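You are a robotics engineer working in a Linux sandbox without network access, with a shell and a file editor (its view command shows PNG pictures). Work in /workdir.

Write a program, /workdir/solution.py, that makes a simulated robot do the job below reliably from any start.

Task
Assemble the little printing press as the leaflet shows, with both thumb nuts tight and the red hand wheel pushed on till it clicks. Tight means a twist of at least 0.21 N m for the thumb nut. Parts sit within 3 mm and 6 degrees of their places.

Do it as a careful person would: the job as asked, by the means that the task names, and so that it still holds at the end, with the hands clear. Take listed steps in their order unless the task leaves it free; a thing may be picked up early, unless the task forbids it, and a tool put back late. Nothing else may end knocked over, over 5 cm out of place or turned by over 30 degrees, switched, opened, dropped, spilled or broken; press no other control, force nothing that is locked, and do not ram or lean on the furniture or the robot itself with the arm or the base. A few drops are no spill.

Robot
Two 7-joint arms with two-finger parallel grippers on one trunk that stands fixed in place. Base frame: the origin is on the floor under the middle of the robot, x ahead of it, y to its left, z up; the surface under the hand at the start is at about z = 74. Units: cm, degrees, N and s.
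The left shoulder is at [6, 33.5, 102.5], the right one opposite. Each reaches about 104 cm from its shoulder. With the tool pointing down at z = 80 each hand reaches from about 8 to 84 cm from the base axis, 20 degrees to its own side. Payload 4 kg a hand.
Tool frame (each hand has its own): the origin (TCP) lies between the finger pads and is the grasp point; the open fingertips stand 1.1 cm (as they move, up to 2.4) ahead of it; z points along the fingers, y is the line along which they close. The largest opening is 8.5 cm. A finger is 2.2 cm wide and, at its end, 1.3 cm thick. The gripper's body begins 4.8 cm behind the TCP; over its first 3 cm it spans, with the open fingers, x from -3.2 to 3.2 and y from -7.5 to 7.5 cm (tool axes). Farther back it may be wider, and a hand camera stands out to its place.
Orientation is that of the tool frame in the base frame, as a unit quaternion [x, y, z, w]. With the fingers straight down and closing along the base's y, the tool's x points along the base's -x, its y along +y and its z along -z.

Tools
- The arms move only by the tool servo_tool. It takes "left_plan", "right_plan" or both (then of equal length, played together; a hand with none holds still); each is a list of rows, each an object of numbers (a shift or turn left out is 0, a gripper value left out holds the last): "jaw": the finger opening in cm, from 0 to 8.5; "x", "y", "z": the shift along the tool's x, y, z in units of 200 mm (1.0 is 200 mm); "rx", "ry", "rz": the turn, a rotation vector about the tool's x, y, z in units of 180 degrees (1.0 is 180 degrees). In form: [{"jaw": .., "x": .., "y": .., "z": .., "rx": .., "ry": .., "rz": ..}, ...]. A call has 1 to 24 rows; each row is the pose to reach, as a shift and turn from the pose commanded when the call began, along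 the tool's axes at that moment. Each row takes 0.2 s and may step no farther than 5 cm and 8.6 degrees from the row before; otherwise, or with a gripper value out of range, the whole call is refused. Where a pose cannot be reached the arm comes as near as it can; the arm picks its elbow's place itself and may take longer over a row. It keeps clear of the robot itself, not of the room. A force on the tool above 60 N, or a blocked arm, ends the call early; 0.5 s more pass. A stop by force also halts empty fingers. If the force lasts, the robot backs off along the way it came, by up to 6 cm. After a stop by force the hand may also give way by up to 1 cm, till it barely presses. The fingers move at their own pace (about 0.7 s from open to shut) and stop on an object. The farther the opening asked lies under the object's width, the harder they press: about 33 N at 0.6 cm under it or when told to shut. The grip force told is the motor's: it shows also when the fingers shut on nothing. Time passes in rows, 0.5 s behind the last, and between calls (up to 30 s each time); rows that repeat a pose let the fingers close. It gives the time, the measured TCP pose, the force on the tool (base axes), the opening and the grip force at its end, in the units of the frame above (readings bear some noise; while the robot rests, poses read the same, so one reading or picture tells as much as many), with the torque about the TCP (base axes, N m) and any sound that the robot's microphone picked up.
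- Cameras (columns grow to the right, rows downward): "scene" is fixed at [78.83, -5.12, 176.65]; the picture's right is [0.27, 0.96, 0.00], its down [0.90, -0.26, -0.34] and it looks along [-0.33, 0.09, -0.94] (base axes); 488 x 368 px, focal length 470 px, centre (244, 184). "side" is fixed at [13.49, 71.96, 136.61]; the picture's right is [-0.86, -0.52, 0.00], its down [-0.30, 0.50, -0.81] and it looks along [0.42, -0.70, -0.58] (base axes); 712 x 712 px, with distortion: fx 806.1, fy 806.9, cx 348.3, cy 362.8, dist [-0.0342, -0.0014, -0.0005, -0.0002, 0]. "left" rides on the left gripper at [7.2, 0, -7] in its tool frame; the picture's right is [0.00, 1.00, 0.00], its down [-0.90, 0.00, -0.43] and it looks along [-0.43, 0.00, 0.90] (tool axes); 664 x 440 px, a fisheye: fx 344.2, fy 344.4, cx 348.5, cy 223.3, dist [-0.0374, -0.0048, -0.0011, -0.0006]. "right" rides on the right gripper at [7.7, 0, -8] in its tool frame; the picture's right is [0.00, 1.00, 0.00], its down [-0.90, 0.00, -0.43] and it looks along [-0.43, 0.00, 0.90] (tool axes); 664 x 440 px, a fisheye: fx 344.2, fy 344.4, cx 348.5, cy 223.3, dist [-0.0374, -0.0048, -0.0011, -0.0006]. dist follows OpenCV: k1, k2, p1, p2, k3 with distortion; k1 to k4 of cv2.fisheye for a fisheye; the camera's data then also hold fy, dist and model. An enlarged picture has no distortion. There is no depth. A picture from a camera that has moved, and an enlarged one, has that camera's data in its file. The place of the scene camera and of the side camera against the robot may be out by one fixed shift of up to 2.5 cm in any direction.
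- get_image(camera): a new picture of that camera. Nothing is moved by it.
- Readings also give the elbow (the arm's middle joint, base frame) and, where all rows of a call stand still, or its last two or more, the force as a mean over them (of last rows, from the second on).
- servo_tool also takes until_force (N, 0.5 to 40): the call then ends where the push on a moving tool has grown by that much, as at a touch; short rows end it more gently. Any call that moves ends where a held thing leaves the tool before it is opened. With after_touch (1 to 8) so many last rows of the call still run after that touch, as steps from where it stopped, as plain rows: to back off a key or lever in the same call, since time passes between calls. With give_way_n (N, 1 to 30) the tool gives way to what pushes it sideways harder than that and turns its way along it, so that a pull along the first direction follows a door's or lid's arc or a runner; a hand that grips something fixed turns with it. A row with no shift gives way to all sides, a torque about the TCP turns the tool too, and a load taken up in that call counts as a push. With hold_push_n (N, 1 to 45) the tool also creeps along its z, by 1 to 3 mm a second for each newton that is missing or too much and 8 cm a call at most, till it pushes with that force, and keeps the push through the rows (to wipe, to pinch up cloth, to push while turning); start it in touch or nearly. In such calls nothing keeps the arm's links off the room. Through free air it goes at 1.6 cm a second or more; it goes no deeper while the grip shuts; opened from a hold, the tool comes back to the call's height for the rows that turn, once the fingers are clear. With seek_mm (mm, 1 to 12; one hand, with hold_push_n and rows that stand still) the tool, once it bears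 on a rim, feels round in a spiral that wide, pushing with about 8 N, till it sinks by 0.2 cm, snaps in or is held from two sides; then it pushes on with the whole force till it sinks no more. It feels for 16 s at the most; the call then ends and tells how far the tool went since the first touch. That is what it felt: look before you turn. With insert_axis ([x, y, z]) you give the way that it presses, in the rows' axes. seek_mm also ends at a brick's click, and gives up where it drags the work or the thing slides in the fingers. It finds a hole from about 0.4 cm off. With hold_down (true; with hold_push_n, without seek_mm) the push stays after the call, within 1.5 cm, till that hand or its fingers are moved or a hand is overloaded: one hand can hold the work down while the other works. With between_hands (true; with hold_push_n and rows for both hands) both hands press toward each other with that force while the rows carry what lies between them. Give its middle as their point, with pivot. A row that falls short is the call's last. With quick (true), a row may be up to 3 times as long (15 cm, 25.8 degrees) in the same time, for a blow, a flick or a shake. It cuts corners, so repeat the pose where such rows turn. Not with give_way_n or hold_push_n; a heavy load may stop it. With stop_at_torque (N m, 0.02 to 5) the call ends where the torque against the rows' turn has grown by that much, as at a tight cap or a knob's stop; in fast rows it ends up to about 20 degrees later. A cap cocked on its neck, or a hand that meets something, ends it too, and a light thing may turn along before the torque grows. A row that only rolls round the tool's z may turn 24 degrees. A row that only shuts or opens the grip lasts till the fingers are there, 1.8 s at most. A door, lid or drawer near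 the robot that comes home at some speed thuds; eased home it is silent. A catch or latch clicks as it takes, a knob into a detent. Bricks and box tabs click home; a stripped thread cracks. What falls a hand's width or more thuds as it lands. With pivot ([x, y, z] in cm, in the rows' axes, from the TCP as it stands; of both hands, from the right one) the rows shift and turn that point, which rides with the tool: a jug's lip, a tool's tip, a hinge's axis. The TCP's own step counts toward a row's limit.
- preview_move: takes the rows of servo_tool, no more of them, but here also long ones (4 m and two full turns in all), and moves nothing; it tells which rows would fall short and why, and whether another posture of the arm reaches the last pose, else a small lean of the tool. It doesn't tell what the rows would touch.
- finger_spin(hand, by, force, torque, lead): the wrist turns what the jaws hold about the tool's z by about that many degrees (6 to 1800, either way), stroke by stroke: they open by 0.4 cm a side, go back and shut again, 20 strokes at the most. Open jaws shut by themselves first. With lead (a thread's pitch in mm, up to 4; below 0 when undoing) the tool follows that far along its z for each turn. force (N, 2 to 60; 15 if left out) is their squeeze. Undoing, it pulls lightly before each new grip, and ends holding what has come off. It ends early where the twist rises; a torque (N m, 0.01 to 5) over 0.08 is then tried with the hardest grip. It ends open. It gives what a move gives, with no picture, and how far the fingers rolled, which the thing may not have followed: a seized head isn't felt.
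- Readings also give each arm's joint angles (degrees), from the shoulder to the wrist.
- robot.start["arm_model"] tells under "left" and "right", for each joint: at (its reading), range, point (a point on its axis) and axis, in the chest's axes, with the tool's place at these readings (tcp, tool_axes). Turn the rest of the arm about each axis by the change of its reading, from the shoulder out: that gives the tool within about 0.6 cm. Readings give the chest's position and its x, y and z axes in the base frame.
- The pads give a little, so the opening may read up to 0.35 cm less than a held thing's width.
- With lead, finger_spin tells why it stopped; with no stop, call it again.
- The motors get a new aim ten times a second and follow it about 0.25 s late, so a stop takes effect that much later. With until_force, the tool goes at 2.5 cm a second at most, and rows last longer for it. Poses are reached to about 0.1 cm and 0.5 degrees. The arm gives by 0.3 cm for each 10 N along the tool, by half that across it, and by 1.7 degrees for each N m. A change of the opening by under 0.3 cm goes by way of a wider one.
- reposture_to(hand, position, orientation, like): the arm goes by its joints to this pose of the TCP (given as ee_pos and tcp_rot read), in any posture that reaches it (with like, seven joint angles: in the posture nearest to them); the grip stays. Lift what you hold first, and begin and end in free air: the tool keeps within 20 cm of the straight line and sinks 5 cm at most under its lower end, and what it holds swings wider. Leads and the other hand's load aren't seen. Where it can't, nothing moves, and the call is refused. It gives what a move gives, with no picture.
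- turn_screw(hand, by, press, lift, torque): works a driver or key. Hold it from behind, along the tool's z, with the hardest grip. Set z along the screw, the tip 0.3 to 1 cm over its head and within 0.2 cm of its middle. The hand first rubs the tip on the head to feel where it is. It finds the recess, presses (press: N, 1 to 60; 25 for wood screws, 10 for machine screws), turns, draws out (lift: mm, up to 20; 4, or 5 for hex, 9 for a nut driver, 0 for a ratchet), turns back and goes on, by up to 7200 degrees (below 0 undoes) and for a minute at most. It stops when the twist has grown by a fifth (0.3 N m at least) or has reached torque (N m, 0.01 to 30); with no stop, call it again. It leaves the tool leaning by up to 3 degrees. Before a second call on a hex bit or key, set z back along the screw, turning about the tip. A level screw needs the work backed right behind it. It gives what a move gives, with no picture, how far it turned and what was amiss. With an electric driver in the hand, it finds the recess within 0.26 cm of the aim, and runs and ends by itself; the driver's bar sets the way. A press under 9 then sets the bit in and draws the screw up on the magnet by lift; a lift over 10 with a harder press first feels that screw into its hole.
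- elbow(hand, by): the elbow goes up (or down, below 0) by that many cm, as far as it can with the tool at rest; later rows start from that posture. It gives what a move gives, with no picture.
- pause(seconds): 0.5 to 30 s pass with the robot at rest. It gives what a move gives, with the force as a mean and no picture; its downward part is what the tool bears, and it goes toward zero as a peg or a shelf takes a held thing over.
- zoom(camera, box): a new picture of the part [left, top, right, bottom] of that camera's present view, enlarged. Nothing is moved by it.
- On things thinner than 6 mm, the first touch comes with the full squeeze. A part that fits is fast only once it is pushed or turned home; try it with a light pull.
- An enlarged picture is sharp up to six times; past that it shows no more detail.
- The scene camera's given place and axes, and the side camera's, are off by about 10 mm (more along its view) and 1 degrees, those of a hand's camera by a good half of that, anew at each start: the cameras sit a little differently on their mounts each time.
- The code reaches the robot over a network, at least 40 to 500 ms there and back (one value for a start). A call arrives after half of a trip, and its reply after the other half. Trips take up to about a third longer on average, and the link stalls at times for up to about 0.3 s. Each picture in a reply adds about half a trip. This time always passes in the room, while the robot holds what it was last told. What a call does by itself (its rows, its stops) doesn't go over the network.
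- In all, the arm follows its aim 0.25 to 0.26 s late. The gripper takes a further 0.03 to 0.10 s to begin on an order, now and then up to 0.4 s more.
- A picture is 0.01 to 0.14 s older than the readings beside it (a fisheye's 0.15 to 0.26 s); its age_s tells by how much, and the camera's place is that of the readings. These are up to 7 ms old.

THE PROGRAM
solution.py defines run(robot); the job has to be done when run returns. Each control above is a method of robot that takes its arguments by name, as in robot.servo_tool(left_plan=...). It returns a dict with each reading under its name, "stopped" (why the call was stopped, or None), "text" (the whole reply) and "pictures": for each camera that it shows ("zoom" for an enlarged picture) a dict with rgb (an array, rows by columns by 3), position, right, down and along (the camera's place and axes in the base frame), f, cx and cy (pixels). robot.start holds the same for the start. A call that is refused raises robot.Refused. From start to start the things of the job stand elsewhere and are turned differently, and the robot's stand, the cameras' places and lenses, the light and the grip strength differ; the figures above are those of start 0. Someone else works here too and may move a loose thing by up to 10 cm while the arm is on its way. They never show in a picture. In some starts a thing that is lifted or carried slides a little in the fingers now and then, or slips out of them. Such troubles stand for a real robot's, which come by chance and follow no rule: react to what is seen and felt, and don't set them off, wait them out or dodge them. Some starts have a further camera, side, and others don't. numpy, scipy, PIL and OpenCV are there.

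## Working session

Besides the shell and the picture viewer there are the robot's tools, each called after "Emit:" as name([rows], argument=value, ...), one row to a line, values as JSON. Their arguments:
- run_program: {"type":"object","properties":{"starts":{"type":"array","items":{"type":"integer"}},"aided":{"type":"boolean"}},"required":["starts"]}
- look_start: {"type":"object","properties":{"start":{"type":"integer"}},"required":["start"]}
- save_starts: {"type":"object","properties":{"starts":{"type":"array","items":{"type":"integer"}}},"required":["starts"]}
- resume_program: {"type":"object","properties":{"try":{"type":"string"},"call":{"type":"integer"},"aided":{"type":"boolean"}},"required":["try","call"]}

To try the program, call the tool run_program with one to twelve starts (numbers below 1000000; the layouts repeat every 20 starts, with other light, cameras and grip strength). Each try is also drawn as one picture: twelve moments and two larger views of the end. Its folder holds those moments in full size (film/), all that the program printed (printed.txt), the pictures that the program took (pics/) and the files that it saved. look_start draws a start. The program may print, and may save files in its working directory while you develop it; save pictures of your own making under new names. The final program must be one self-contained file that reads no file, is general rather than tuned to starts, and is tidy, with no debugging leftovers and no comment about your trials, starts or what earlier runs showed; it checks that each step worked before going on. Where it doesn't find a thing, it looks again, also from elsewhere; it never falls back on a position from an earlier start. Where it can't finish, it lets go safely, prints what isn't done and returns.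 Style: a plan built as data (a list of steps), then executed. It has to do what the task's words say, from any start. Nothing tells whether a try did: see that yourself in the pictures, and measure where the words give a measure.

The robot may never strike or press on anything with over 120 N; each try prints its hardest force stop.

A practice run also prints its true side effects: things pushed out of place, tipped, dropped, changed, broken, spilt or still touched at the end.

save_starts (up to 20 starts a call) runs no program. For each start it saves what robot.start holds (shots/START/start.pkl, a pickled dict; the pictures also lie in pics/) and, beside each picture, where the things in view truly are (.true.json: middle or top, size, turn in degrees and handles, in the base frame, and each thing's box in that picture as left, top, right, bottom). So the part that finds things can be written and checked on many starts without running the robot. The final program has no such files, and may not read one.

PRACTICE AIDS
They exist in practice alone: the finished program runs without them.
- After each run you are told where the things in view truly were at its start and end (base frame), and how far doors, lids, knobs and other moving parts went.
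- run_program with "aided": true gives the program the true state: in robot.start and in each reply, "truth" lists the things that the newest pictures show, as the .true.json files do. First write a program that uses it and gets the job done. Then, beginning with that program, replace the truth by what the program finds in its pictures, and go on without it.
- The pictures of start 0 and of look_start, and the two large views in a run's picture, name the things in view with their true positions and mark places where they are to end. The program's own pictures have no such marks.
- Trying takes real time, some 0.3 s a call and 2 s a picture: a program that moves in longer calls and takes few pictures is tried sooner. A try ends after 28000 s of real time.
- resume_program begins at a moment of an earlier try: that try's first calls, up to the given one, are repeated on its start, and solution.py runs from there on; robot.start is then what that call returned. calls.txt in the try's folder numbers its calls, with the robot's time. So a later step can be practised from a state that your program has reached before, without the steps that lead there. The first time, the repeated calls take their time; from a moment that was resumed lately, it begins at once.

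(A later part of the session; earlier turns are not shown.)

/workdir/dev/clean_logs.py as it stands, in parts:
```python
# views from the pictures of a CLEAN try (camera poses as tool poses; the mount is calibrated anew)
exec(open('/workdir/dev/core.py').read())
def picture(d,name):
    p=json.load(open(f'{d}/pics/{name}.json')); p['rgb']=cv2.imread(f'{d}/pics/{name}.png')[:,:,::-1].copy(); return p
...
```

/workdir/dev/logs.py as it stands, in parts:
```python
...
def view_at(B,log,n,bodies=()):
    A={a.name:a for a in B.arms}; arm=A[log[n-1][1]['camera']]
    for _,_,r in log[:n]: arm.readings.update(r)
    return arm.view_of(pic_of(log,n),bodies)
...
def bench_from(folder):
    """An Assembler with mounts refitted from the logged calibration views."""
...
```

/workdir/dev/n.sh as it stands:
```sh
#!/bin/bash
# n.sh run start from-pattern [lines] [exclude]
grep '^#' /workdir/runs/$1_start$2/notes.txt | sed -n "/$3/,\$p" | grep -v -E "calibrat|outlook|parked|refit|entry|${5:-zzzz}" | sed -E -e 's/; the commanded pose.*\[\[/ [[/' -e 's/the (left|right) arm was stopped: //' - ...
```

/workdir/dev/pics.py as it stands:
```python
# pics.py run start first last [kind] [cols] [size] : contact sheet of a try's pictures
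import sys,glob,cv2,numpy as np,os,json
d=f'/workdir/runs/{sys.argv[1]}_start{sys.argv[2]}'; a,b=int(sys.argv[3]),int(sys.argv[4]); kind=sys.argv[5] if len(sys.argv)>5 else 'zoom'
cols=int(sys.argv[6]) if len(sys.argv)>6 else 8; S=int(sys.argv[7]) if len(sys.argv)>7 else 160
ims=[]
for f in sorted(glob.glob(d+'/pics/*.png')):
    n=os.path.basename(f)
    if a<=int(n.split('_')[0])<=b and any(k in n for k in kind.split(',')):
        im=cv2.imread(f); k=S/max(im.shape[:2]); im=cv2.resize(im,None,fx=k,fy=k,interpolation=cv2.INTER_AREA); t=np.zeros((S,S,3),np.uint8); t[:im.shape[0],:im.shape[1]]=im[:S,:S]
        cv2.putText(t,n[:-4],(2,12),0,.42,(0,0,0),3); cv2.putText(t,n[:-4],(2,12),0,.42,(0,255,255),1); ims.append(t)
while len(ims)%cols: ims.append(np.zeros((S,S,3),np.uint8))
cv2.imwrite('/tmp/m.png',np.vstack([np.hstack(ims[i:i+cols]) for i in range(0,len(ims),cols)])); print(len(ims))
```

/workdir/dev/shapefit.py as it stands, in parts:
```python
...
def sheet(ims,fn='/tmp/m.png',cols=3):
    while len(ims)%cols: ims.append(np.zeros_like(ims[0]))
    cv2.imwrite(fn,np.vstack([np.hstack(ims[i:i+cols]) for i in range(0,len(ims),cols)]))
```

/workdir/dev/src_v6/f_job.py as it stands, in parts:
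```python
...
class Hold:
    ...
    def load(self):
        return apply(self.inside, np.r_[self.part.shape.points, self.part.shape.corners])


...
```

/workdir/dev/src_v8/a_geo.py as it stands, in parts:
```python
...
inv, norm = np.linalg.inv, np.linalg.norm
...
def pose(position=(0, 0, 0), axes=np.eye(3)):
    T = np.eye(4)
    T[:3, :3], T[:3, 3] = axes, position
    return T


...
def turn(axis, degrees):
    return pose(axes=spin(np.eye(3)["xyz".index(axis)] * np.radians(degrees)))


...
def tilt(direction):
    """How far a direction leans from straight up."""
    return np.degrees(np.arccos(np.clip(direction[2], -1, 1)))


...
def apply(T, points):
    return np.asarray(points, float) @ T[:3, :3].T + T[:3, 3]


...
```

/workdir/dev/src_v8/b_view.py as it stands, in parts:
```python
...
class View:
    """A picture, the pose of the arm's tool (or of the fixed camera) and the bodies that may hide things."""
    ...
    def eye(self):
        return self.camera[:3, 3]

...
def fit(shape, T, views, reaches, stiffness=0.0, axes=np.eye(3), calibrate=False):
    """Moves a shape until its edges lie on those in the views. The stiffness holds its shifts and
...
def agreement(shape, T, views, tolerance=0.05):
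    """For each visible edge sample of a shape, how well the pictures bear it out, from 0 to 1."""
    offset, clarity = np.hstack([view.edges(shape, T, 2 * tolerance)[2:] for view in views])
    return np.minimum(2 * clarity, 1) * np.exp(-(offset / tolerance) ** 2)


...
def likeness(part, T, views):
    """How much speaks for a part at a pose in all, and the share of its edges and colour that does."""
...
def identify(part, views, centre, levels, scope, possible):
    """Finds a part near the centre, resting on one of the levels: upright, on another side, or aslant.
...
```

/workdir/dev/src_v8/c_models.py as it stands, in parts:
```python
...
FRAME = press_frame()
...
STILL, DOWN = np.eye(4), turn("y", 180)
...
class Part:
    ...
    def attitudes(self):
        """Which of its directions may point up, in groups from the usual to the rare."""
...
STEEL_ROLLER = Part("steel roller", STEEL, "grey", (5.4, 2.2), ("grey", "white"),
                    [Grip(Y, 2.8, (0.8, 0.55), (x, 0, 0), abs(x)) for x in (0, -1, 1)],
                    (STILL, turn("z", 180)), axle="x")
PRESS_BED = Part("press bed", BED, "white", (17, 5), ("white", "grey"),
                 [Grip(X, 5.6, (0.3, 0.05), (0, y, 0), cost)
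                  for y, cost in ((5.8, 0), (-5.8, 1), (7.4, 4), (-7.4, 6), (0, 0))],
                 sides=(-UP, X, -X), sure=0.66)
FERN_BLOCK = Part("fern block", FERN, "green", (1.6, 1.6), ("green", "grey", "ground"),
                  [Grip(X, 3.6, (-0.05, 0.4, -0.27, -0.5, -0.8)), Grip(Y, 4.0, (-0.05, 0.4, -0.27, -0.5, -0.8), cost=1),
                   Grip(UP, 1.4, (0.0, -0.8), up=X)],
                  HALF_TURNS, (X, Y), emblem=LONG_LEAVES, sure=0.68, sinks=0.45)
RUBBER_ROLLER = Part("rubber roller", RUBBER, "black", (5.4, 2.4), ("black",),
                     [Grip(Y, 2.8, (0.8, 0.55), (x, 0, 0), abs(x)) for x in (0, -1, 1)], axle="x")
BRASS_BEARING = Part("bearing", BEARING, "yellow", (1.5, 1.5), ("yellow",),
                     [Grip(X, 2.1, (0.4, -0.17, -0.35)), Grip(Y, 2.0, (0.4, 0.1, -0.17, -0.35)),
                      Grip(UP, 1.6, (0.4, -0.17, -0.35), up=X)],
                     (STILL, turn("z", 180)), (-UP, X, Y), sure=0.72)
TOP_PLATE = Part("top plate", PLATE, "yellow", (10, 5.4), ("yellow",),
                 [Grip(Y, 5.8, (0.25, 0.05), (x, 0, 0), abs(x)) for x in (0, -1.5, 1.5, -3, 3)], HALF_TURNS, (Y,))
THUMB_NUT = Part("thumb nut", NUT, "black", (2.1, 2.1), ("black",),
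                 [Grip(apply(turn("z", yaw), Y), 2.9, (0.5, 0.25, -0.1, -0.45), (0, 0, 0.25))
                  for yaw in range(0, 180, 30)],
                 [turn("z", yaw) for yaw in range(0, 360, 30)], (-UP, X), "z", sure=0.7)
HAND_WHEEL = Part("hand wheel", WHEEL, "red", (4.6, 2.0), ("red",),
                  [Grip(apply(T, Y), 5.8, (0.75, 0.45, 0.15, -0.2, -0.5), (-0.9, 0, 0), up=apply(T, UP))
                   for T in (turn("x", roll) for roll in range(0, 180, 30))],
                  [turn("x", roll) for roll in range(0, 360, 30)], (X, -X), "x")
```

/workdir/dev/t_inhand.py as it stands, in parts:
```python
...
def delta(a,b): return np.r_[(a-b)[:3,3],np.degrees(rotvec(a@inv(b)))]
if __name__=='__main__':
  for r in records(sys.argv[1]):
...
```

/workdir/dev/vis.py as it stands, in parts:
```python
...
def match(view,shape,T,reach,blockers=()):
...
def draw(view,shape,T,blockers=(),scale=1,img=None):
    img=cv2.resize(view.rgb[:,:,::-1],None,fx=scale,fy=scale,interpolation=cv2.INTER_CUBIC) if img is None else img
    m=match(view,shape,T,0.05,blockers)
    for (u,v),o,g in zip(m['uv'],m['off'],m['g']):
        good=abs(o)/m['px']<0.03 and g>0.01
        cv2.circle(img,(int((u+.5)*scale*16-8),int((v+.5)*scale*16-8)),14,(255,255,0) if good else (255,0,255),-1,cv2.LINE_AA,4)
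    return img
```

Emit:
run_program(starts=[240,242,237,258], aided=true)

```text
start 240: the program ran to its end; ended at 825 s after 478 calls; force stops 0; side effects: none; picture: runs/023_start240/film.png
truly, at the start (base frame, cm): steel roller middle [48.2, 17.0, 76.6], turned -90.0 degrees; rubber roller middle [47.0, -17.0, 76.8], turned -90.0 degrees; press bed middle [57.0, 37.6, 75.1], turned 83.0 degrees; fern printing block middle [40.9, 5.7, 75.3], turned 87.0 degrees; brass bearing middle [62.7, -2.6, 75.4], turned -170.0 degrees; brass bearing middle [66.6, -5.7, 75.4], turned 23.0 degrees; top plate middle [63.7, -26.9, 75.1], turned 0.0 degrees; thumb nut middle [71.4, 29.0, 74.9], turned -129.0 degrees; thumb nut middle [45.0, -39.8, 74.9], turned -16.0 degrees; red hand wheel middle [44.6, -24.9, 77.9], turned -90.0 degrees; hand press frame middle [50.2, 0.0, 80.8], turned -90.0 degrees; beige project board middle [54.2, 0.0, 75.4], turned -90.0 degrees; printing press leaflet middle [81.2, 0.0, 87.3], turned -90.0 degrees
truly, at the end (base frame, cm): steel roller middle [50.2, 0.1, 77.3], turned -90.0 degrees; rubber roller middle [49.1, 0.0, 82.2], turned -90.0 degrees; press bed middle [50.1, 0.1, 79.3], turned -90.0 degrees; fern printing block middle [50.0, -5.6, 80.1], turned -90.0 degrees; brass bearing middle [54.4, 0.1, 83.6], turned -91.0 degrees; brass bearing middle [46.0, 0.1, 83.6], turned 90.0 degrees; top plate middle [50.3, 0.1, 84.9], turned -90.0 degrees; thumb nut middle [71.4, 29.0, 74.9], turned -129.0 degrees; thumb nut middle [54.4, 2.0, 86.4], turned -163.0 degrees; red hand wheel middle [44.6, -24.9, 77.9], turned -90.0 degrees; hand press frame middle [50.2, 0.0, 80.8], turned -90.0 degrees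; beige project board middle [54.2, 0.0, 75.4], turned -90.0 degrees; printing press leaflet middle [81.2, 0.0, 87.3], turned -90.0 degrees
Giving up: time cap.
Traceback (most recent call last):
  File "solution.py", line 2070, in run
    try: _run(LOG)
         ~~~~^^^^^
  File "solution.py", line 1977, in run
    assembler.persist("take the hands away", assembler.stand_clear)
    ~~~~~~~~~~~~~~~~~^^^^^^^^^^^^^^^^^^^^^^^^^^^^^^^^^^^^^^^^^^^^^^
  File "solution.py", line 1925, in persist
    return action()
  File "solution.py", line 1941, in stand_clear
    self.use(None)
    ~~~~~~~~^^^^^^
  File "solution.py", line 1214, in use
    self.park(self.active)
    ~~~~~~~~~^^^^^^^^^^^^^
  File "solution.py", line 1196, in park
    arm.travel([route(arm.pose, shift(z=max(0, CLEAR_HEIGHT - arm.pose[2, 3])) @ arm.pose)])
    ~~~~~~~~~~^^^^^^^^^^^^^^^^^^^^^^^^^^^^^^^^^^^^^^^^^^^^^^^^^^^^^^^^^^^^^^^^^^^^^^^^^^^^^^
  File "solution.py", line 1076, in travel
    reply = self.play(leg, jaw, **options)
  File "solution.py", line 1032, in play
    reply = self.servo(rows, **options)
  File "solution.py", line 1016, in servo
    return self.command("servo_tool", **{f"{self.name}_plan": rows}, **options)
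           ~~~~~~~~~~~~^^^^^^^^^^^^^^^^^^^^^^^^^^^^^^^^^^^^^^^^^^^^^^^^^^^^^^^^
  File "solution.py", line 1007, in command
    reply = getattr(self.robot, control)(**arguments)
  File "solution.py", line 2009, in call
    if r.get('t', 0) > CAP: raise TimeoutError('time cap')
                            ^^^^^^^^^^^^^^^^^^^^^^^^^^^^^^
TimeoutError: time cap

calls 477 real 1231 cpu 106
peak MB 342

start 242: the program ran to its end; ended at 876 s after 482 calls; force stops 0; side effects: none; picture: runs/023_start242/film.png
truly, at the start (base frame, cm): steel roller middle [38.2, 17.0, 76.6], turned -90.0 degrees; rubber roller middle [37.0, -17.0, 76.8], turned -90.0 degrees; press bed middle [58.0, 33.1, 75.1], turned -52.0 degrees; fern printing block middle [50.4, 6.7, 75.3], turned -57.0 degrees; brass bearing middle [58.8, 0.6, 75.4], turned -62.0 degrees; brass bearing middle [30.2, -26.0, 75.4], turned 31.0 degrees; top plate middle [53.8, -28.9, 75.1], turned 102.0 degrees; thumb nut middle [36.5, 34.4, 75.4], turned 16.0 degrees; thumb nut middle [43.6, -36.3, 75.4], turned -158.0 degrees; red hand wheel middle [34.6, -25.0, 77.9], turned -90.0 degrees; printing press leaflet middle [71.5, -1.2, 87.3], turned -90.0 degrees; hand press frame middle [40.2, 0.0, 80.8], turned -90.0 degrees; beige project board middle [44.2, 0.0, 75.4], turned -90.0 degrees
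truly, at the end (base frame, cm): steel roller middle [40.2, 0.0, 77.3], turned -90.0 degrees; rubber roller middle [39.0, 0.0, 82.2], turned -90.0 degrees; press bed middle [40.2, 0.0, 79.3], turned -90.0 degrees; fern printing block middle [40.3, -5.6, 80.1], turned -90.0 degrees; brass bearing middle [44.4, 0.0, 83.6], turned -89.0 degrees; brass bearing middle [36.0, 0.0, 83.6], turned 90.0 degrees; top plate middle [40.2, 0.0, 84.9], turned 90.0 degrees; thumb nut middle [36.5, 34.4, 75.4], turned 16.0 degrees; thumb nut middle [44.4, 2.0, 86.5], turned -48.0 degrees; red hand wheel middle [34.6, -25.0, 77.9], turned -90.0 degrees; hand press frame middle [40.2, 0.0, 80.8], turned -90.0 degrees; beige project board middle [44.2, 0.0, 75.4], turned -90.0 degrees; printing press leaflet middle [71.5, -1.2, 87.3], turned -90.0 degrees
Trying again to slide the far bearing in: the bearing has moved.
Giving up: time cap.
Traceback (most recent call last):
  File "solution.py", line 2070, in run
    try: _run(LOG)
         ~~~~^^^^^
  File "solution.py", line 1977, in run
    assembler.persist("take the hands away", assembler.stand_clear)
    ~~~~~~~~~~~~~~~~~^^^^^^^^^^^^^^^^^^^^^^^^^^^^^^^^^^^^^^^^^^^^^^
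  File "solution.py", line 1925, in persist
    return action()
  File "solution.py", line 1941, in stand_clear
    self.use(None)
    ~~~~~~~~^^^^^^
  File "solution.py", line 1214, in use
    self.park(self.active)
    ~~~~~~~~~^^^^^^^^^^^^^
  File "solution.py", line 1196, in park
    arm.travel([route(arm.pose, shift(z=max(0, CLEAR_HEIGHT - arm.pose[2, 3])) @ arm.pose)])
    ~~~~~~~~~~^^^^^^^^^^^^^^^^^^^^^^^^^^^^^^^^^^^^^^^^^^^^^^^^^^^^^^^^^^^^^^^^^^^^^^^^^^^^^^
  File "solution.py", line 1076, in travel
    reply = self.play(leg, jaw, **options)
  File "solution.py", line 1032, in play
    reply = self.servo(rows, **options)
  File "solution.py", line 1016, in servo
    return self.command("servo_tool", **{f"{self.name}_plan": rows}, **options)
           ~~~~~~~~~~~~^^^^^^^^^^^^^^^^^^^^^^^^^^^^^^^^^^^^^^^^^^^^^^^^^^^^^^^^
  File "solution.py", line 1007, in command
    reply = getattr(self.robot, control)(**arguments)
  File "solution.py", line 2009, in call
    if r.get('t', 0) > CAP: raise TimeoutError('time cap')
                            ^^^^^^^^^^^^^^^^^^^^^^^^^^^^^^
TimeoutError: time cap

calls 481 real 1260 cpu 132
peak MB 345

start 237: the program ran to its end; ended at 801 s after 467 calls; force stops 0; side effects: none; picture: runs/023_start237/film.png
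truly, at the start (base frame, cm): steel roller middle [43.2, 12.0, 76.6], turned -90.0 degrees; rubber roller middle [42.0, -22.0, 76.8], turned -90.0 degrees; press bed middle [57.6, 28.2, 75.1], turned 75.0 degrees; fern printing block middle [42.6, 26.0, 75.3], turned -112.0 degrees; brass bearing middle [47.9, 40.9, 74.8], turned -144.0 degrees; brass bearing middle [33.9, -28.8, 75.4], turned -110.0 degrees; top plate middle [54.7, -41.4, 75.1], turned 66.0 degrees; thumb nut middle [34.7, 10.7, 75.4], turned 171.0 degrees; thumb nut middle [35.8, -14.5, 75.4], turned -165.0 degrees; red hand wheel middle [39.6, -29.9, 77.9], turned -90.0 degrees; hand press frame middle [45.2, -5.0, 80.8], turned -90.0 degrees; beige project board middle [49.2, -5.0, 75.4], turned -90.0 degrees; printing press leaflet middle [76.2, -5.0, 87.3], turned -90.0 degrees
truly, at the end (base frame, cm): steel roller middle [45.2, -5.0, 77.3], turned -90.0 degrees; rubber roller middle [44.0, -5.0, 82.2], turned -90.0 degrees; press bed middle [45.2, -4.9, 79.3], turned -90.0 degrees; fern printing block middle [45.1, -10.5, 80.1], turned -90.0 degrees; brass bearing middle [49.4, -5.0, 83.6], turned -89.0 degrees; brass bearing middle [41.0, -5.0, 83.6], turned -90.0 degrees; top plate middle [54.7, -41.4, 75.1], turned 66.0 degrees; thumb nut middle [34.7, 10.7, 75.4], turned 171.0 degrees; thumb nut middle [35.8, -14.5, 75.4], turned -165.0 degrees; red hand wheel middle [39.6, -30.0, 77.9], turned -90.0 degrees
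Trying again to slide the far bearing in: the fingers did not close on the bearing.
Trying again to slide the far bearing in: the bearing was laid down to be taken anew.
Trying again to slide the near bearing in: the right arm was stopped: stopped in row 6 (right hand): the force on the tool changed by as much as was asked; the commanded pose now lies on the row's line, as far along as the tool got.
Trying again to slide the near bearing in: the bearing was laid down to be taken anew.
Giving up: time cap.
Not done: set the top plate on the studs; screw the far thumb nut tight; screw the near thumb nut tight; push the hand wheel on; see that the bed has stayed in its place; see that the fern block has stayed in the bed.
calls 466 real 1130 cpu 168
peak MB 345

start 258: the program ran to its end; ended at 802 s after 506 calls; force stops 0; side effects: none; picture: runs/023_start258/film.png
truly, at the start (base frame, cm): steel roller middle [48.2, 17.0, 76.6], turned -90.0 degrees; rubber roller middle [47.0, -17.0, 76.8], turned -90.0 degrees; press bed middle [67.6, 28.4, 75.1], turned -180.0 degrees; fern printing block middle [58.1, 16.9, 75.3], turned -133.0 degrees; brass bearing middle [43.2, 36.4, 75.4], turned 35.0 degrees; brass bearing middle [42.2, -33.7, 75.4], turned -160.0 degrees; top plate middle [60.2, -22.4, 75.1], turned -95.0 degrees; thumb nut middle [42.2, 22.5, 75.4], turned -17.0 degrees; thumb nut middle [60.9, -33.3, 75.4], turned -14.0 degrees; red hand wheel middle [44.6, -25.0, 77.9], turned -90.0 degrees; hand press frame middle [50.2, 0.0, 80.8], turned -90.0 degrees; beige project board middle [54.2, 0.0, 75.4], turned -90.0 degrees
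truly, at the end (base frame, cm): steel roller middle [50.1, 0.0, 77.3], turned -90.0 degrees; rubber roller middle [48.9, 0.0, 82.2], turned -90.0 degrees; press bed middle [50.2, 0.1, 79.3], turned -90.0 degrees; fern printing block middle [50.1, -5.5, 80.1], turned -90.0 degrees; brass bearing middle [46.0, 0.0, 83.6], turned 90.0 degrees; brass bearing middle [54.4, 0.0, 83.6], turned -90.0 degrees; top plate middle [50.1, 0.0, 84.9], turned -90.0 degrees; thumb nut middle [42.2, 22.5, 75.4], turned -17.0 degrees; thumb nut middle [60.9, -33.3, 75.4], turned -14.0 degrees; red hand wheel middle [44.6, -25.0, 77.9], turned -90.0 degrees
Trying again to set the fern block in the bed: the fern block has moved.
Trying again to set the top plate on the studs: the top plate has slipped out of the fingers.
Trying again to set the top plate on the studs: the right arm was stopped: stopped in row 9 (right hand): the held thing left the tool; the commanded pose is now the measured one.
Giving up: time cap.
Traceback (most recent call last):
  File "solution.py", line 2070, in run
    try: _run(LOG)
         ~~~~^^^^^
  File "solution.py", line 1977, in run
    assembler.persist("take the hands away", assembler.stand_clear)
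    ~~~~~~~~~~~~~~~~~^^^^^^^^^^^^^^^^^^^^^^^^^^^^^^^^^^^^^^^^^^^^^^
  File "solution.py", line 1925, in persist
    return action()
  File "solution.py", line 1941, in stand_clear
    self.use(None)
    ~~~~~~~~^^^^^^
  File "solution.py", line 1214, in use
    self.park(self.active)
    ~~~~~~~~~^^^^^^^^^^^^^
  File "solution.py", line 1196, in park
    arm.travel([route(arm.pose, shift(z=max(0, CLEAR_HEIGHT - arm.pose[2, 3])) @ arm.pose)])
    ~~~~~~~~~~^^^^^^^^^^^^^^^^^^^^^^^^^^^^^^^^^^^^^^^^^^^^^^^^^^^^^^^^^^^^^^^^^^^^^^^^^^^^^^
  File "solution.py", line 1076, in travel
    reply = self.play(leg, jaw, **options)
  File "solution.py", line 1032, in play
    reply = self.servo(rows, **options)
  File "solution.py", line 1016, in servo
    return self.command("servo_tool", **{f"{self.name}_plan": rows}, **options)
           ~~~~~~~~~~~~^^^^^^^^^^^^^^^^^^^^^^^^^^^^^^^^^^^^^^^^^^^^^^^^^^^^^^^^
  File "solution.py", line 1007, in command
    reply = getattr(self.robot, control)(**arguments)
  File "solution.py", line 2009, in call
    if r.get('t', 0) > CAP: raise TimeoutError('time cap')
                            ^^^^^^^^^^^^^^^^^^^^^^^^^^^^^^
TimeoutError: time cap

calls 505 real 1103 cpu 110
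peak MB 340
```

```bash
cd /workdir; cp dev/solution_clean_022.py solution.py; for s in 240 242; do echo "== $s"; dev/n.sh 023 $s 'STEP slide the far' 30 'change|fed|centred|in hand' | sed '/STEP set the top/,$d'; done; echo == 237; dev/n.sh 023 237 'STEP slide the far' 60 'change|fed|centred'
```

```text
== 240
#258 384s STEP slide the far bearing in
#272 407s examined bearing [62.29 -2.37 75.92] [62.67 -2.56 75.43] 100.45 0 0.72 right
#272 407s grasps 12 [1 3.8 4.75 5.25 7 7.55 8.05 9.8]
#272 407s grasp right [62.67 -2.56 78.01] -169.55 0 2.1 3.5 True 1
#277 413s again [-0.01 0 0] 0.73
#280 418s shut [0.04 -0.04 0.07] 2.1 [0.5 -0.5 0.5]
#311 450s confirm bearing [-0.02 0.02 -0] 1.13 0.75
#311 450s STEP slide the near bearing in
#324 470s examined bearing [66.49 -5.97 75.92] [66.55 -5.65 75.35] 112.85 0 0.78 right
#324 470s grasps 16 [1 3.8 4.75 4.75 7 7.55 7.55 9.8]
#324 470s grasp right [66.55 -5.65 77.93] 22.85 0 2.1 3.5 True 1
#330 482s again [0.01 -0.03 0.16] 0.77
#333 487s shut [0.06 -0.04 -0.09] 2.06 [-0.4 -0.3 -0.3]
#366 524s confirm bearing [0.03 0.05 -0.01] 1.05 0.75
== 242
#251 368s STEP slide the far bearing in
#263 393s examined bearing [58.56 0.6 75.95] [58.81 0.58 75.44] -35.76 180 0.68 left
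#263 393s grasps 0 []
#263 393s grasps 21 [76.87 76.88 77 78.8 79.17 79.68 82 82]
#263 393s grasp left [57.9 2.17 77.26] 119.67 45 2.1 3.5 False 76.87
#271 421s again [0 0 -0] 0.08
#272 421s SETBACK the bearing has moved [[56.43 4.65 80.07]]
#285 439s examined bearing [58.86 0.3 75.45] [60.86 -1.69 76.57] 0.45 93.46 0.19 left
#293 470s examined bearing [52.86 7.8 75.45] [52.98 8.23 75.4] 22.38 0 0.73 left
#293 470s grasps 32 [1 1 3.8 3.8 4.75 4.75 4.75 4.75]
#293 470s grasp left [52.98 8.23 77.98] -67.62 0 2.1 3.5 True 1
#301 482s again [0.01 0.01 0.05] 0.86
#304 486s shut [-0 -0.04 -0.02] 2.08 [-0.9 -0.4 2.5]
#333 515s confirm bearing [-0.02 0.01 -0.01] 1.09 0.71
#333 515s STEP slide the near bearing in
#345 541s examined bearing [30.36 -26.4 75.95] [30.2 -25.97 75.4] 120.3 0 0.79 right
#345 541s grasps 14 [10.75 10.75 11.8 12.3 17.05 17.05 18.3 18.8]
#345 541s grasp left [29.63 -26.3 77.89] 30.3 15 2.1 3.5 True 10.75
#355 568s again [-0 0 -0.02] 0.85
#358 572s shut [-0.08 0.02 0.05] 2.11 [0.7 -0.2 0.3]
#389 608s confirm bearing [0.05 0.01 -0.01] 1.18 0.74
== 237
#240 390s STEP slide the far bearing in
#252 413s examined bearing [48.17 40.64 75.94] [47.96 40.94 74.83] 126.17 0 0.78 left
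#252 413s grasps 28 [1.5 1.5 4.3 4.3 5.75 5.75 7.25 7.5]
#252 413s grasp left [47.96 40.94 77.41] 36.17 0 2.1 3.5 True 1.5
#257 423s again [-0.04 -0.03 0] 0.86
#260 428s shut [-0.05 -0.01 -0.02] 0 [0.2 0.6 -0.7]
#262 431s SETBACK the fingers did not close on the bearing [[47.93 40.91 81.43]]
#272 439s examined bearing [47.96 40.94 74.83] [46.4 40.8 75.37] -157.38 90.17 0.03 left
#284 471s examined bearing [47.27 40.64 74.84] [47.94 37.67 75.06] -168.92 90.64 0.04 left
#292 498s examined bearing [56.27 40.04 74.84] [57.15 40.23 74.85] 142.8 180 0.69 left
#292 498s grasps 0 []
#292 498s grasps 19 [75.5 75.88 76 77.37 78.3 78.8 79.18 79.67]
#292 498s grasp left [56.11 39.47 77.09] 36.06 30 2.1 3.5 False 75.5
#296 528s again [-0 0 -0.04] 0.58
#299 533s shut [-0.02 0.04 0.07] 2.08 [1 0.1 0.4]
#302 536s in hand [0 -0.01 2.52] moved [-0.02 -0.01 0.01] [0.22 -0.61 0.59] 0.51 2.08
#306 549s laid [59.08 27.1 75.41] 179.75 [0.04 0.04 -0.02] 29.54
#308 552s SETBACK the bearing was laid down to be taken anew [[56.87 25.5 80.16]]
#318 561s examined bearing [59.08 27.1 75.41] [59.01 27.09 75.39] -54.32 0 0.8 left
#318 561s grasps 32 [1 1 3.8 3.8 4.75 4.75 4.75 4.75]
#318 561s grasp left [59.01 27.09 77.97] -144.32 0 2.1 3.5 True 1
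#323 572s again [0.01 -0 -0.01] 0.71
#326 577s shut [0.08 0.05 -0.03] 2.08 [-0.3 -0.4 1.7]
#329 580s in hand [-0.05 0.02 2.61] moved [0.02 0.02 0] [0.64 1.21 -0.19] 0.85 2.08
#334 587s in hand [-0.03 0.02 2.61] moved [0.02 -0 -0] [0.18 0.2 0.41] 0.85 2.08
#356 611s confirm bearing [-0.03 -0.05 -0.01] 1.16 0.74
#356 611s STEP slide the near bearing in
#368 634s examined bearing [48.17 40.64 75.94] [46.67 39.71 75.14] 93.64 0 0.03 left
#378 664s examined bearing [33.47 -28.96 75.94] [33.89 -28.78 75.31] -20.06 0 0.8 right
#378 664s grasps 16 [11.25 11.25 11.3 11.3 11.8 11.8 13.55 13.55]
#378 664s grasp right [33.89 -28.78 78.07] -110.06 0 2.1 2.7 True 11.8
#382 674s again [-0 -0.01 0.02] 0.81
#396 688s examined bearing [33.89 -28.78 75.31] [33.87 -28.76 75.36] 159.68 0 0.77 right
#396 688s grasps 4 [13.3 13.8 19.3 19.8]
#396 688s grasps 528 [13.3 13.8 19.3 19.8 25 25 26 26]
#396 688s grasp right [33.87 -28.76 77.38] 159.68 0 2 3.4 False 25
#403 702s again [0 -0 -0.01] 0.86
#406 707s shut [-0.02 -0.04 0.04] 2.01 [-0.2 -0.2 -1]
#409 710s in hand [0.02 -0.01 1.97] moved [0.01 -0.01 -0] [0.18 1.01 -0.08] 0.82 2.01
#413 723s laid [43.09 -36.99 75.36] 0.35 [-0.03 -0.02 -0.07] 0.92
#415 726s SETBACK the bearing was laid down to be taken anew [[43.16 -36.99 80.32]]
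#425 735s examined bearing [43.09 -36.99 75.36] [43.11 -37.01 75.31] 159.64 0 0.73 right
#425 735s grasps 29 [1 1 3.8 3.8 4.75 4.75 5.25 5.25]
#425 735s grasp right [43.11 -37.01 77.89] 69.64 0 2.1 3.5 True 1
#430 746s again [0 0 0] 0.81
#433 750s shut [-0.04 -0.05 -0.03] 2.06 [0.6 -0.6 0.5]
#436 753s in hand [-0.02 -0.01 2.59] moved [-0.07 -0.01 -0.02] [-0.31 1.5 -0.5] 0.86 2.06
#441 761s in hand [-0.01 -0 2.58] moved [0.01 0 -0.01] [-0.37 0.39 -0.23] 0.84 2.06
#463 783s confirm bearing [0.04 -0.04 -0.01] 1.38 0.69
#463 783s STEP set the top plate on the studs
#466 799s Traceback (most recent call last):
#466 799s VERDICT [45.2 -5 80.8] -90 steel 0.00/0/90; rubber 0.00/0/90; bed 0.10/0/0; fern 0.15/0/0; bearing 0.00/1/2; bearing 0.00/0/2; plate 38.89/156/0; nut 21.72/261/
```

```bash
cd /workdir; grep -h 'examined bearing' runs/0{17,20,21,23}_start*/notes.txt | awk '{n++; t=$(NF-9); s=$(NF-8); k=(s<0.44?"none":(t<10?"up":(t>170?"down":"side"))); c[k]++; m[k]+=s} END{for(k in c) print k,c[k],m[k]/c[k]}'; grep -E 'examined bearing .* (18|17[0-9])[0-9.]* 0\.[4-9]' runs/0{17,20,21,23}_start*/notes.txt | cut -c6-125
cat > /tmp/tb.py <<'EOF'
exec(open('/workdir/dev/logs.py').read())
ims=[]; part=BRASS_BEARING
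for run,n,place in (('023_start242',263,(58.56,.6,75.95)),('023_start237',292,(56.27,40.04,74.84))):
    B,log,notes=bench_from('/workdir/runs/'+run)
    zs=[k for k in range(n-12,n+1) if log[k-1][0]=='zoom'][-2:]
    vs=[]
    for k in zs:
        for a in B.arms: a.readings.update(log[0][2])
        vs.append(view_at(B,log,k))
    tr=[t for t in log[zs[-1]-1][2]['truth'] if 'bearing' in t['name']]; t=min(tr,key=lambda t:norm(np.array(t['centre'])-place)); print(t['centre'],t['yaw'],t['tilt'])
    T0=pose(t['centre'])@turn('z',t['yaw']+90)
    for H in (STILL,turn('x',180)):
        T=fit(part.shape,T0@H,vs,(0.3,0.2,0.12,0.08,0.06)); print(T[:3,3].round(2),round(tilt(T[:3,2]),1),np.round(likeness(part,T,vs),2),len(agreement(part.shape,T,vs)))
        ims+=[draw(v,part.shape,T)[100:-100,100:-100] for v in vs]
    T,s=identify(part,vs,np.array(place),[74.,74.6,75.2],1.8,lambda p,T,sl:True); print('identify',T[:3,3].round(2),round(tilt(T[:3,2]),1),round(s,2),np.round(likeness(part,T,vs),2))
sheet(ims,cols=4,size=340)
EOF
python3 /tmp/tb.py
```

```text
side 8 0.8125
none 16 0.189375
down 3 0.686667
up 103 0.782816
017_start202/notes.txt:#223 379s examined bearing [58.31 0.66 75.95] [58.79 0.64 75.41] -6.17 178.06 0.69 left [32.3 48.
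020_start221/notes.txt:#381 597s examined bearing [52.23 -10 75.42] [52.25 -10.02 75.4] 179.64 0.53 0.8 right [47 58.5 2
023_start237/notes.txt:#292 498s examined bearing [56.27 40.04 74.84] [57.15 40.23 74.85] 142.8 180 0.69 left [-6.7 36.3
023_start242/notes.txt:#263 393s examined bearing [58.56 0.6 75.95] [58.81 0.58 75.44] -35.76 180 0.68 left [32.7 48.7 -
[58.8, 0.6, 75.4] -62.0 0
[58.82  0.6  75.42] 1.9 [182.33   0.73] 428
[58.82  0.58 75.52] 177.8 [184.27   0.68] 490
identify [58.81  0.58 75.44] 180.0 0.68 [177.73   0.66]
[57.2, 40.2, 74.8] -144.0 0
[57.19 40.23 74.78] 0.6 [185.77   0.77] 395
[57.16 40.23 74.85] 178.8 [190.83   0.69] 492
identify [57.15 40.23 74.85] 180.0 0.69 [167.94   0.67]
```

View /tmp/m.png

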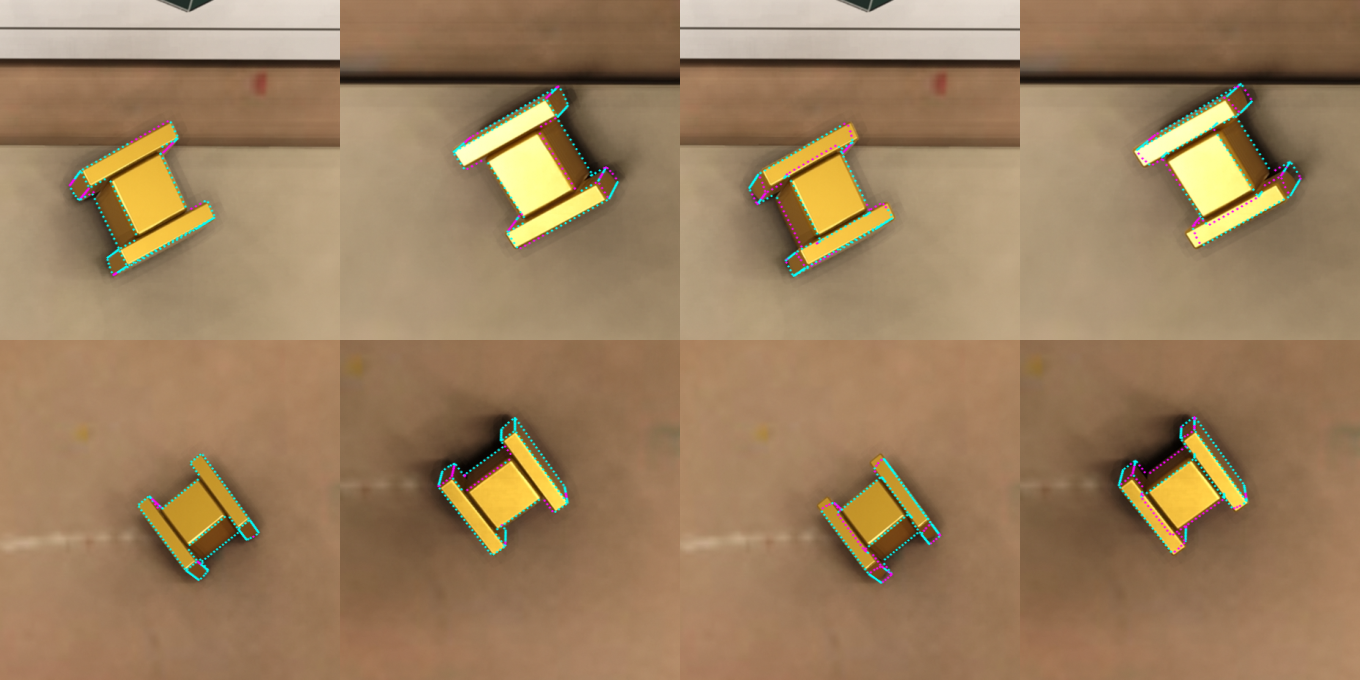

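```bash
cd /workdir; ls dev; ls runs/*/log.pkl | sed 's/runs\///; s/_start.*//' | sort | uniq -c | tr '\n' ' '; echo; df -h . | tail -1; for r in $(ls runs/*/notes.txt | sed 's/runs\///; s/_start.*//' | sort -u); do echo -n "$r: ex $(cat runs/${r}_*/notes.txt | grep -c examined) inj $(cat runs/${r}_*/notes.txt | grep -c INJECTED); "; done; echo; grep -h -m2 examined runs/01[0-4]_start*/notes.txt | awk 'NR%16==1' | cut -c1-160
```

```text
build.sh
clean_logs.py
collect.py
core.py
dump_hand.py
ed.py
exp1.py
exp2.py
exp3.py
expb.py
fitbear.py
fitframe.py
fitparts.py
hook.py
lib0.py
lib1.py
lint.py
logs.py
mont.py
n.sh
pics.py
resume.py
shapefit.py
solution_clean_022.py
src_v4
src_v5
src_v6
src_v7
src_v8
stats.py
t_flip.py
t_grasp.py
t_hand.py
t_ident.py
t_inhand.py
t_right.py
vis.py
     12 010      12 014       1 015       1 016      12 017       1 018       1 019      12 020      12 021       4 023 
/dev/vda        252G   11G   71G  13% /
011: ex 93 inj 0; 012: ex 173 inj 0; 013: ex 158 inj 26; 014: ex 270 inj 34; 015: ex 2 inj 0; 016: ex 3 inj 0; 017: ex 149 inj 0; 018: ex 0 inj 0; 019: ex 3 inj 0; 020: ex 156 inj 0; 021: ex 164 inj 0; 023: ex 43 inj 0; 
#80 173s examined steel roller [48.84 17.12 75.93] [48.2 16.96 76.56] -0.01 0.27 0.65 [-6.3 33 -4.1 95.8 -19.6 53.7 104.9]
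#54 94s examined steel roller [48.1 17.4 75.9] [48.18 16.93 76.66] 179.86 0.35 0.74 [-27.5 24.9 -29.2 114 -8.4 44.9 97]
#58 101s examined steel roller [47.9 17.1 75.91] [48.22 16.95 76.7] -0.1 0.28 0.73 left [17.7 27.2 -16 101.1 13.3 49.4 -40.2]
#60 110s examined steel roller [42.6 22.14 75.95] [43.2 21.95 76.66] -0.1 0.15 0.7 left [41.4 13.7 4.8 129.9 23.2 24.1 -56.9]
#58 108s examined steel roller [38.27 16.82 76] [38.16 16.96 76.67] 0.14 0.16 0.71 left [58.2 16 7.1 130.1 27.5 25.8 -75.5]
```

```bash
cd /workdir; cat > dev/t_rank.py <<'EOF'
# collects, for every logged examination of a small part, the fitted quarter- and half-turn hypotheses
exec(open('/workdir/dev/logs.py').read())
PARTS={p.name:p for p in (BRASS_BEARING,THUMB_NUT,FERN_BLOCK,PRESS_BED,HAND_WHEEL,TOP_PLATE,RUBBER_ROLLER,STEEL_ROLLER)}
out=[]
folders=[f[:-8] for f in sorted(glob.glob('/workdir/runs/*/log.pkl')) if f.split('/')[-2][:3] in ('014','017','020','021','023')][int(sys.argv[1])::2]
for folder in folders:
    try: B,log,notes=bench_from(folder)
    except Exception as e: print(folder,'skip',e); continue
    for l in notes:
        m=re.match(r'#(\d+) \S+ examined ([a-z ]+) \[(.*?)\] \[(.*?)\] (\S+) (\S+) (\S+)',l)
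        if not m or float(m[7])<0.42 or m[2] not in ('bearing','thumb nut','fern block','press bed'): continue
        n,part=int(m[1]),PARTS[m[2]]
        if m[2]!='bearing' and float(m[6])<5 and n%3: continue
        zs=[k for k in range(n-30,n+1) if k>0 and log[k-1][0]=='zoom'][-2:]
        vs=[view_at(B,log,k,[(FRAME,B.frame)]) for k in zs]
        truth=[t for t in log[zs[-1]-1][2].get('truth') or [] if part.name.split()[0] in t['name']]
        at=np.array(m[4].split(),float); truth=min(truth,key=lambda t:norm(t['centre']-at),default=None)
        out.append(dict(folder=folder[-12:],n=n,part=m[2],place=np.array(m[3].split(),float),at=at,tilt=float(m[6]),score=float(m[7]),truth=truth,
            views=[(cv2.imencode('.png',v.picture['rgb'])[1],{k:x for k,x in v.picture.items() if k!='rgb'},v.camera,v.arm.board) for v in vs],frame=B.frame))
    print(folder[-12:],len(out),flush=True)
pickle.dump(out,open(f'/workdir/dev/rank{sys.argv[1]}.pkl','wb'))
EOF
(python3 dev/t_rank.py 0 > /tmp/r0.txt 2>&1 & python3 dev/t_rank.py 1 > /tmp/r1.txt 2>&1; wait); tail -2 /tmp/r0.txt /tmp/r1.txt; grep -h skip /tmp/r?.txt; ls -la dev/rank*.pkl
```

```text
-rw-r--r-- 1 agent agent 155932996 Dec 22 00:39 dev/rank0.pkl
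-rw-r--r-- 1 agent agent 131135746 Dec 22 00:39 dev/rank1.pkltail: option used in invalid context -- 2
```

```bash
cd /workdir; cat > dev/t_rank2.py <<'EOF'
exec(open('/workdir/dev/core.py').read())
PARTS={p.name:p for p in (BRASS_BEARING,THUMB_NUT,FERN_BLOCK,PRESS_BED)}
def views_of(c):
    class A: mount=np.eye(4)
    vs=[]
    for png,pic,cam,board in c['views']:
        a=A(); a.board=board; vs.append(View(dict(pic,rgb=cv2.imdecode(png,1)),a,cam,(),[(FRAME,c['frame'])]))
    return vs
if __name__=='__main__':
  res=[]
  _lik=likeness
  for i,c in enumerate(pickle.load(open(f'/workdir/dev/rank{sys.argv[1]}.pkl','rb'))):
    part,vs=replace(PARTS[c['part']],sure=2.0),views_of(c); cands=[]
    if c['part']=='fern block': continue
    def likeness(part,T,views):
        r=_lik(part,T,views); cands.append((r[0],r[1],len(agreement(part.shape,T,views)),T)); return r
    groups=list(PARTS[c['part']].attitudes()); part.attitudes=lambda: groups[:2]
    z=c['frame'][2,3]; lv=[z-.6,z,z+.6]+([c['at'][2]-.8] if c['at'][2]>z+2 else [])
    identify(part,vs,np.r_[c['at'][:2],c['place'][2]],lv,1.0,lambda p,T,s:apply(T,p.shape.corners)[:,2].min()>z-.7-s)
    res.append(dict({k:v for k,v in c.items() if k!='views'},cands=cands,i=(int(sys.argv[1]),i)))
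  pickle.dump(res,open(f'/workdir/dev/cands{sys.argv[1]}.pkl','wb')); print(len(res))
EOF
time (python3 dev/t_rank2.py 0 & python3 dev/t_rank2.py 1; wait)
```

```text
142
148
real	8m1.402s
user	15m23.009s
sys	0m5.714s
```

```bash
cd /workdir; cat > /tmp/rk.py <<'EOF'
import pickle,numpy as np,collections
R=pickle.load(open('/workdir/dev/cands0.pkl','rb'))+pickle.load(open('/workdir/dev/cands1.pkl','rb'))
def att(part,T):
    u=T[2,:3]; k=abs(u).argmax()
    if part=='thumb nut' and k<2: return 'side'
    return ('up' if u[2]>0 else 'down') if k==2 else 'xy'[k]
rules={'now':lambda e,s,n:e,'es':lambda e,s,n:e*s,'es2':lambda e,s,n:e*s*s,'es3':lambda e,s,n:e*s**3,'s':lambda e,s,n:s}
cnt=collections.Counter()
for c in R:
    if not c['cands']: continue
    pick={k:max(c['cands'],key=lambda x:f(*x[:3])) for k,f in rules.items()}; a={k:att(c['part'],p[3]) for k,p in pick.items()}
    best={}
    for x in c['cands']:
        k=att(c['part'],x[3])
        if k not in best or x[0]*x[1]>best[k][0]*best[k][1]: best[k]=x
    cnt[c['part'],a['now']]+=1
    if len(set(a.values()))>1 or a['now']=='down':
        top=sorted(best.items(),key=lambda kv:-kv[1][0]*kv[1][1])[:2]
        print(c['i'],c['folder'][:3]+c['folder'][-3:],c['n'],c['part'][-4:],'T',c['truth'] and c['truth']['tilt'],'log',round(c['tilt']),'|',' '.join(a.values()),'|',' '.join(f'{k}:{x[0]:.0f}/{x[1]:.2f}' for k,x in top))
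print(cnt)
EOF
python3 /tmp/rk.py
```

```text
(0, 25) 014182 508  nut T 180 log 180 | down down down down down | down:157/0.69 up:112/0.68
(0, 34) 014184 475  nut T 180 log 179 | down down down down down | down:149/0.68 up:105/0.66
(0, 37) 014186 102  bed T 0 log 0 | up up up up down | up:341/0.77 down:267/0.77
(0, 38) 014186 132  bed T 0 log 0 | up up up up down | up:454/0.85 down:383/0.88
(0, 44) 014186 583  nut T 145 log 145 | down down down down down | down:238/0.90 up:145/0.80
(0, 45) 014186 611  nut T 180 log 180 | down down down down down | down:166/0.72 up:105/0.67
(0, 48) 014188 259 ring T 38 log 39 | down down down down up | down:129/0.56 up:112/0.57
(0, 51) 014188 346 ring T 180 log 179 | down down down down down | down:218/0.74 y:155/0.68
(0, 57) 014190 141  bed T 4 log 4 | up up up up down | up:380/0.83 down:295/0.83
(0, 70) 017202 223 ring T None log 178 | down down up up up | down:192/0.69 up:182/0.73
(0, 76) 017204 105  bed T None log 0 | up up up up down | up:359/0.74 down:299/0.75
(0, 86) 017208 228 ring T None log 39 | down down down down down | down:122/0.55 up:102/0.54
(0, 145) 021228 117  bed T None log 0 | up up up up down | up:462/0.94 down:362/0.94
(0, 167) 023237 292 ring T 0 log 180 | down up up up up | up:187/0.78 down:190/0.69
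(0, 173) 023242 263 ring T 0 log 180 | down up up up up | up:181/0.72 down:184/0.68
(1, 7) 014181 399 ring T 0 log 178 | down up up up up | up:178/0.75 down:186/0.71
(1, 12) 014181 652  nut T 180 log 180 | down down down down down | down:179/0.75 up:113/0.69
(1, 17) 014183 320 ring T 180 log 178 | down down down down down | down:228/0.76 up:187/0.74
(1, 18) 014183 339 ring T 180 log 178 | down down down down down | down:204/0.74 up:160/0.69
(1, 19) 014183 360 ring T 180 log 180 | down down down down down | down:211/0.75 up:155/0.69
(1, 32) 014187 285 ring T 180 log 178 | down down down down down | down:193/0.72 up:154/0.67
(1, 37) 014187 537  nut T 180 log 180 | down down down down down | down:166/0.72 up:111/0.69
(1, 39) 014189 229 ring T 0 log 180 | down down down up up | down:162/0.63 up:150/0.65
(1, 44) 014189 370 ring T 33 log 33 | down up up up up | up:95/0.54 down:101/0.50
(1, 51) 014189 643  nut T 180 log 180 | down down down down down | down:160/0.70 up:98/0.65
(1, 52) 014189 651  nut T 180 log 180 | down down down down down | down:194/0.78 up:140/0.77
(1, 61) 014191 466 ring T 180 log 178 | down down down down down | down:231/0.76 up:198/0.76
(1, 128) 021229 117  bed T None log 180 | down down down down down | down:205/0.61 up:184/0.52
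(1, 129) 021229 145  bed T None log 171 | down down down down down | down:282/0.79 up:238/0.62
(1, 130) 021229 154  bed T None log 171 | down down down down down | down:276/0.77 up:230/0.61
(1, 131) 021229 179  bed T None log 171 | down down down down down | down:299/0.73 up:253/0.59
(1, 132) 021229 205  bed T None log 180 | down down down down down | down:162/0.57 up:129/0.48
(1, 133) 021229 222  bed T None log 180 | down down down down down | down:86/0.45 up:60/0.38
(1, 134) 021229 243  bed T None log 0 | up up up up down | up:170/0.52 down:143/0.53
Counter({('bearing', 'up'): 155, ('thumb nut', 'up'): 38, ('press bed', 'up'): 29, ('bearing', 'y'): 23, ('bearing', 'down'): 14, ('thumb nut', 'side'): 9, ('thumb nut', 'down'): 8, ('bearing', 'x'): 8, ('press bed', 'down'): 6})
```

```bash
cd /workdir; dev/n.sh 021 229 'STEP lay the bed' 44 'change|fed|centred|grasps' | sed '/STEP set the fern/,$d'; python3 dev/pics.py 021 229 105 262 zoom 7 195
```

```text
#104 205s STEP lay the bed on the steel roller
#117 238s examined press bed [59.81 29.29 75.95] [60.11 29.01 75.23] 33.48 180 0.61 left
#117 238s grasp left [60.09 21.83 76.72] -90.16 60 5.6 7 False 88.5
#125 279s again [0 -0 -0.01] 0.24
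#128 285s shut [0.03 -0.04 -0.03] 5.61 [1.9 0.5 2.8]
#131 289s in hand [2.31 -0 6.99] moved [0.02 0.04 0.02] [-0.25 0.11 0.5] 0.89 5.61
#135 304s laid [51.03 35.07 82.47] 59.45 [-0.03 0.14 -0.13] 60.86
#145 315s examined press bed [51.03 35.07 82.47] [49.97 37.85 76.5] 164.41 171.26 0.57 left
#154 351s examined press bed [49.97 37.85 76.5] [50.09 39.07 76.66] 158.18 171.17 0.77 left
#154 351s grasp left [50.48 46.11 78.59] 85.72 51.3 5.6 7 False 80.77
#164 377s again [-0 -0 -0] 0.1
#165 377s SETBACK the press bed has moved [[50.53 49.27 81.21]]
#179 401s examined press bed [50.21 39.79 75.45] [50.03 39.17 76.6] -10.14 171.24 0.73 left
#179 401s grasp left [50.1 40.48 77.66] 86.25 51.25 5.6 7 False 81.27
#184 415s again [0.02 0.01 0.05] 0.8
#187 422s shut [-0 -0.15 -0.04] 5.58 [0.2 -0.4 0.2]
#190 425s in hand [-0.03 0.01 1.75] moved [-0.04 0.01 0.02] [0.42 0.32 1.29] 0.97 5.58
#194 438s laid [50.98 35.09 83.68] 59.85 [-0.03 0.1 1.12] 60.53
#205 450s examined press bed [50.98 35.09 83.68] [51.37 33.32 75.4] 89.07 180 0.54 left
#214 489s examined press bed [51.37 33.32 75.4] [51.45 35.08 75.97] 178.44 165.76 0.41 left
#222 526s examined press bed [51.45 35.08 75.97] [51.36 33.28 75.16] 52.51 180 0.43 left
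#235 574s examined press bed [55.61 28.99 75.45] [52.79 29.74 78.15] 178.71 106.61 0.41 left
#243 603s examined press bed [52.79 29.74 78.15] [51.28 28.06 75.22] -1.43 0 0.51 left
#251 632s examined press bed [51.28 28.06 75.22] [51.19 28.15 75.38] -1.44 0 0.64 left
#251 632s grasp left [51.37 35.55 77.32] -91.44 0 5.6 7 True 6
#259 672s again [0.1 -0.06 -0.23] 0.65
#262 679s shut [-0.05 0.1 -0.14] 5.59 [0.1 -0.6 0.5]
#265 682s in hand [-7.39 -0 1.99] moved [-0.03 -0.04 -0.06] [-0.25 -0.44 0.26] 0.91 5.59
#270 693s in hand [-7.35 -0 1.99] moved [0.04 -0 0] [0.28 0.42 0.11] 0.85 5.59
#297 723s confirm press bed [0.07 0.01 0.01] 0.76 0.72
21
```

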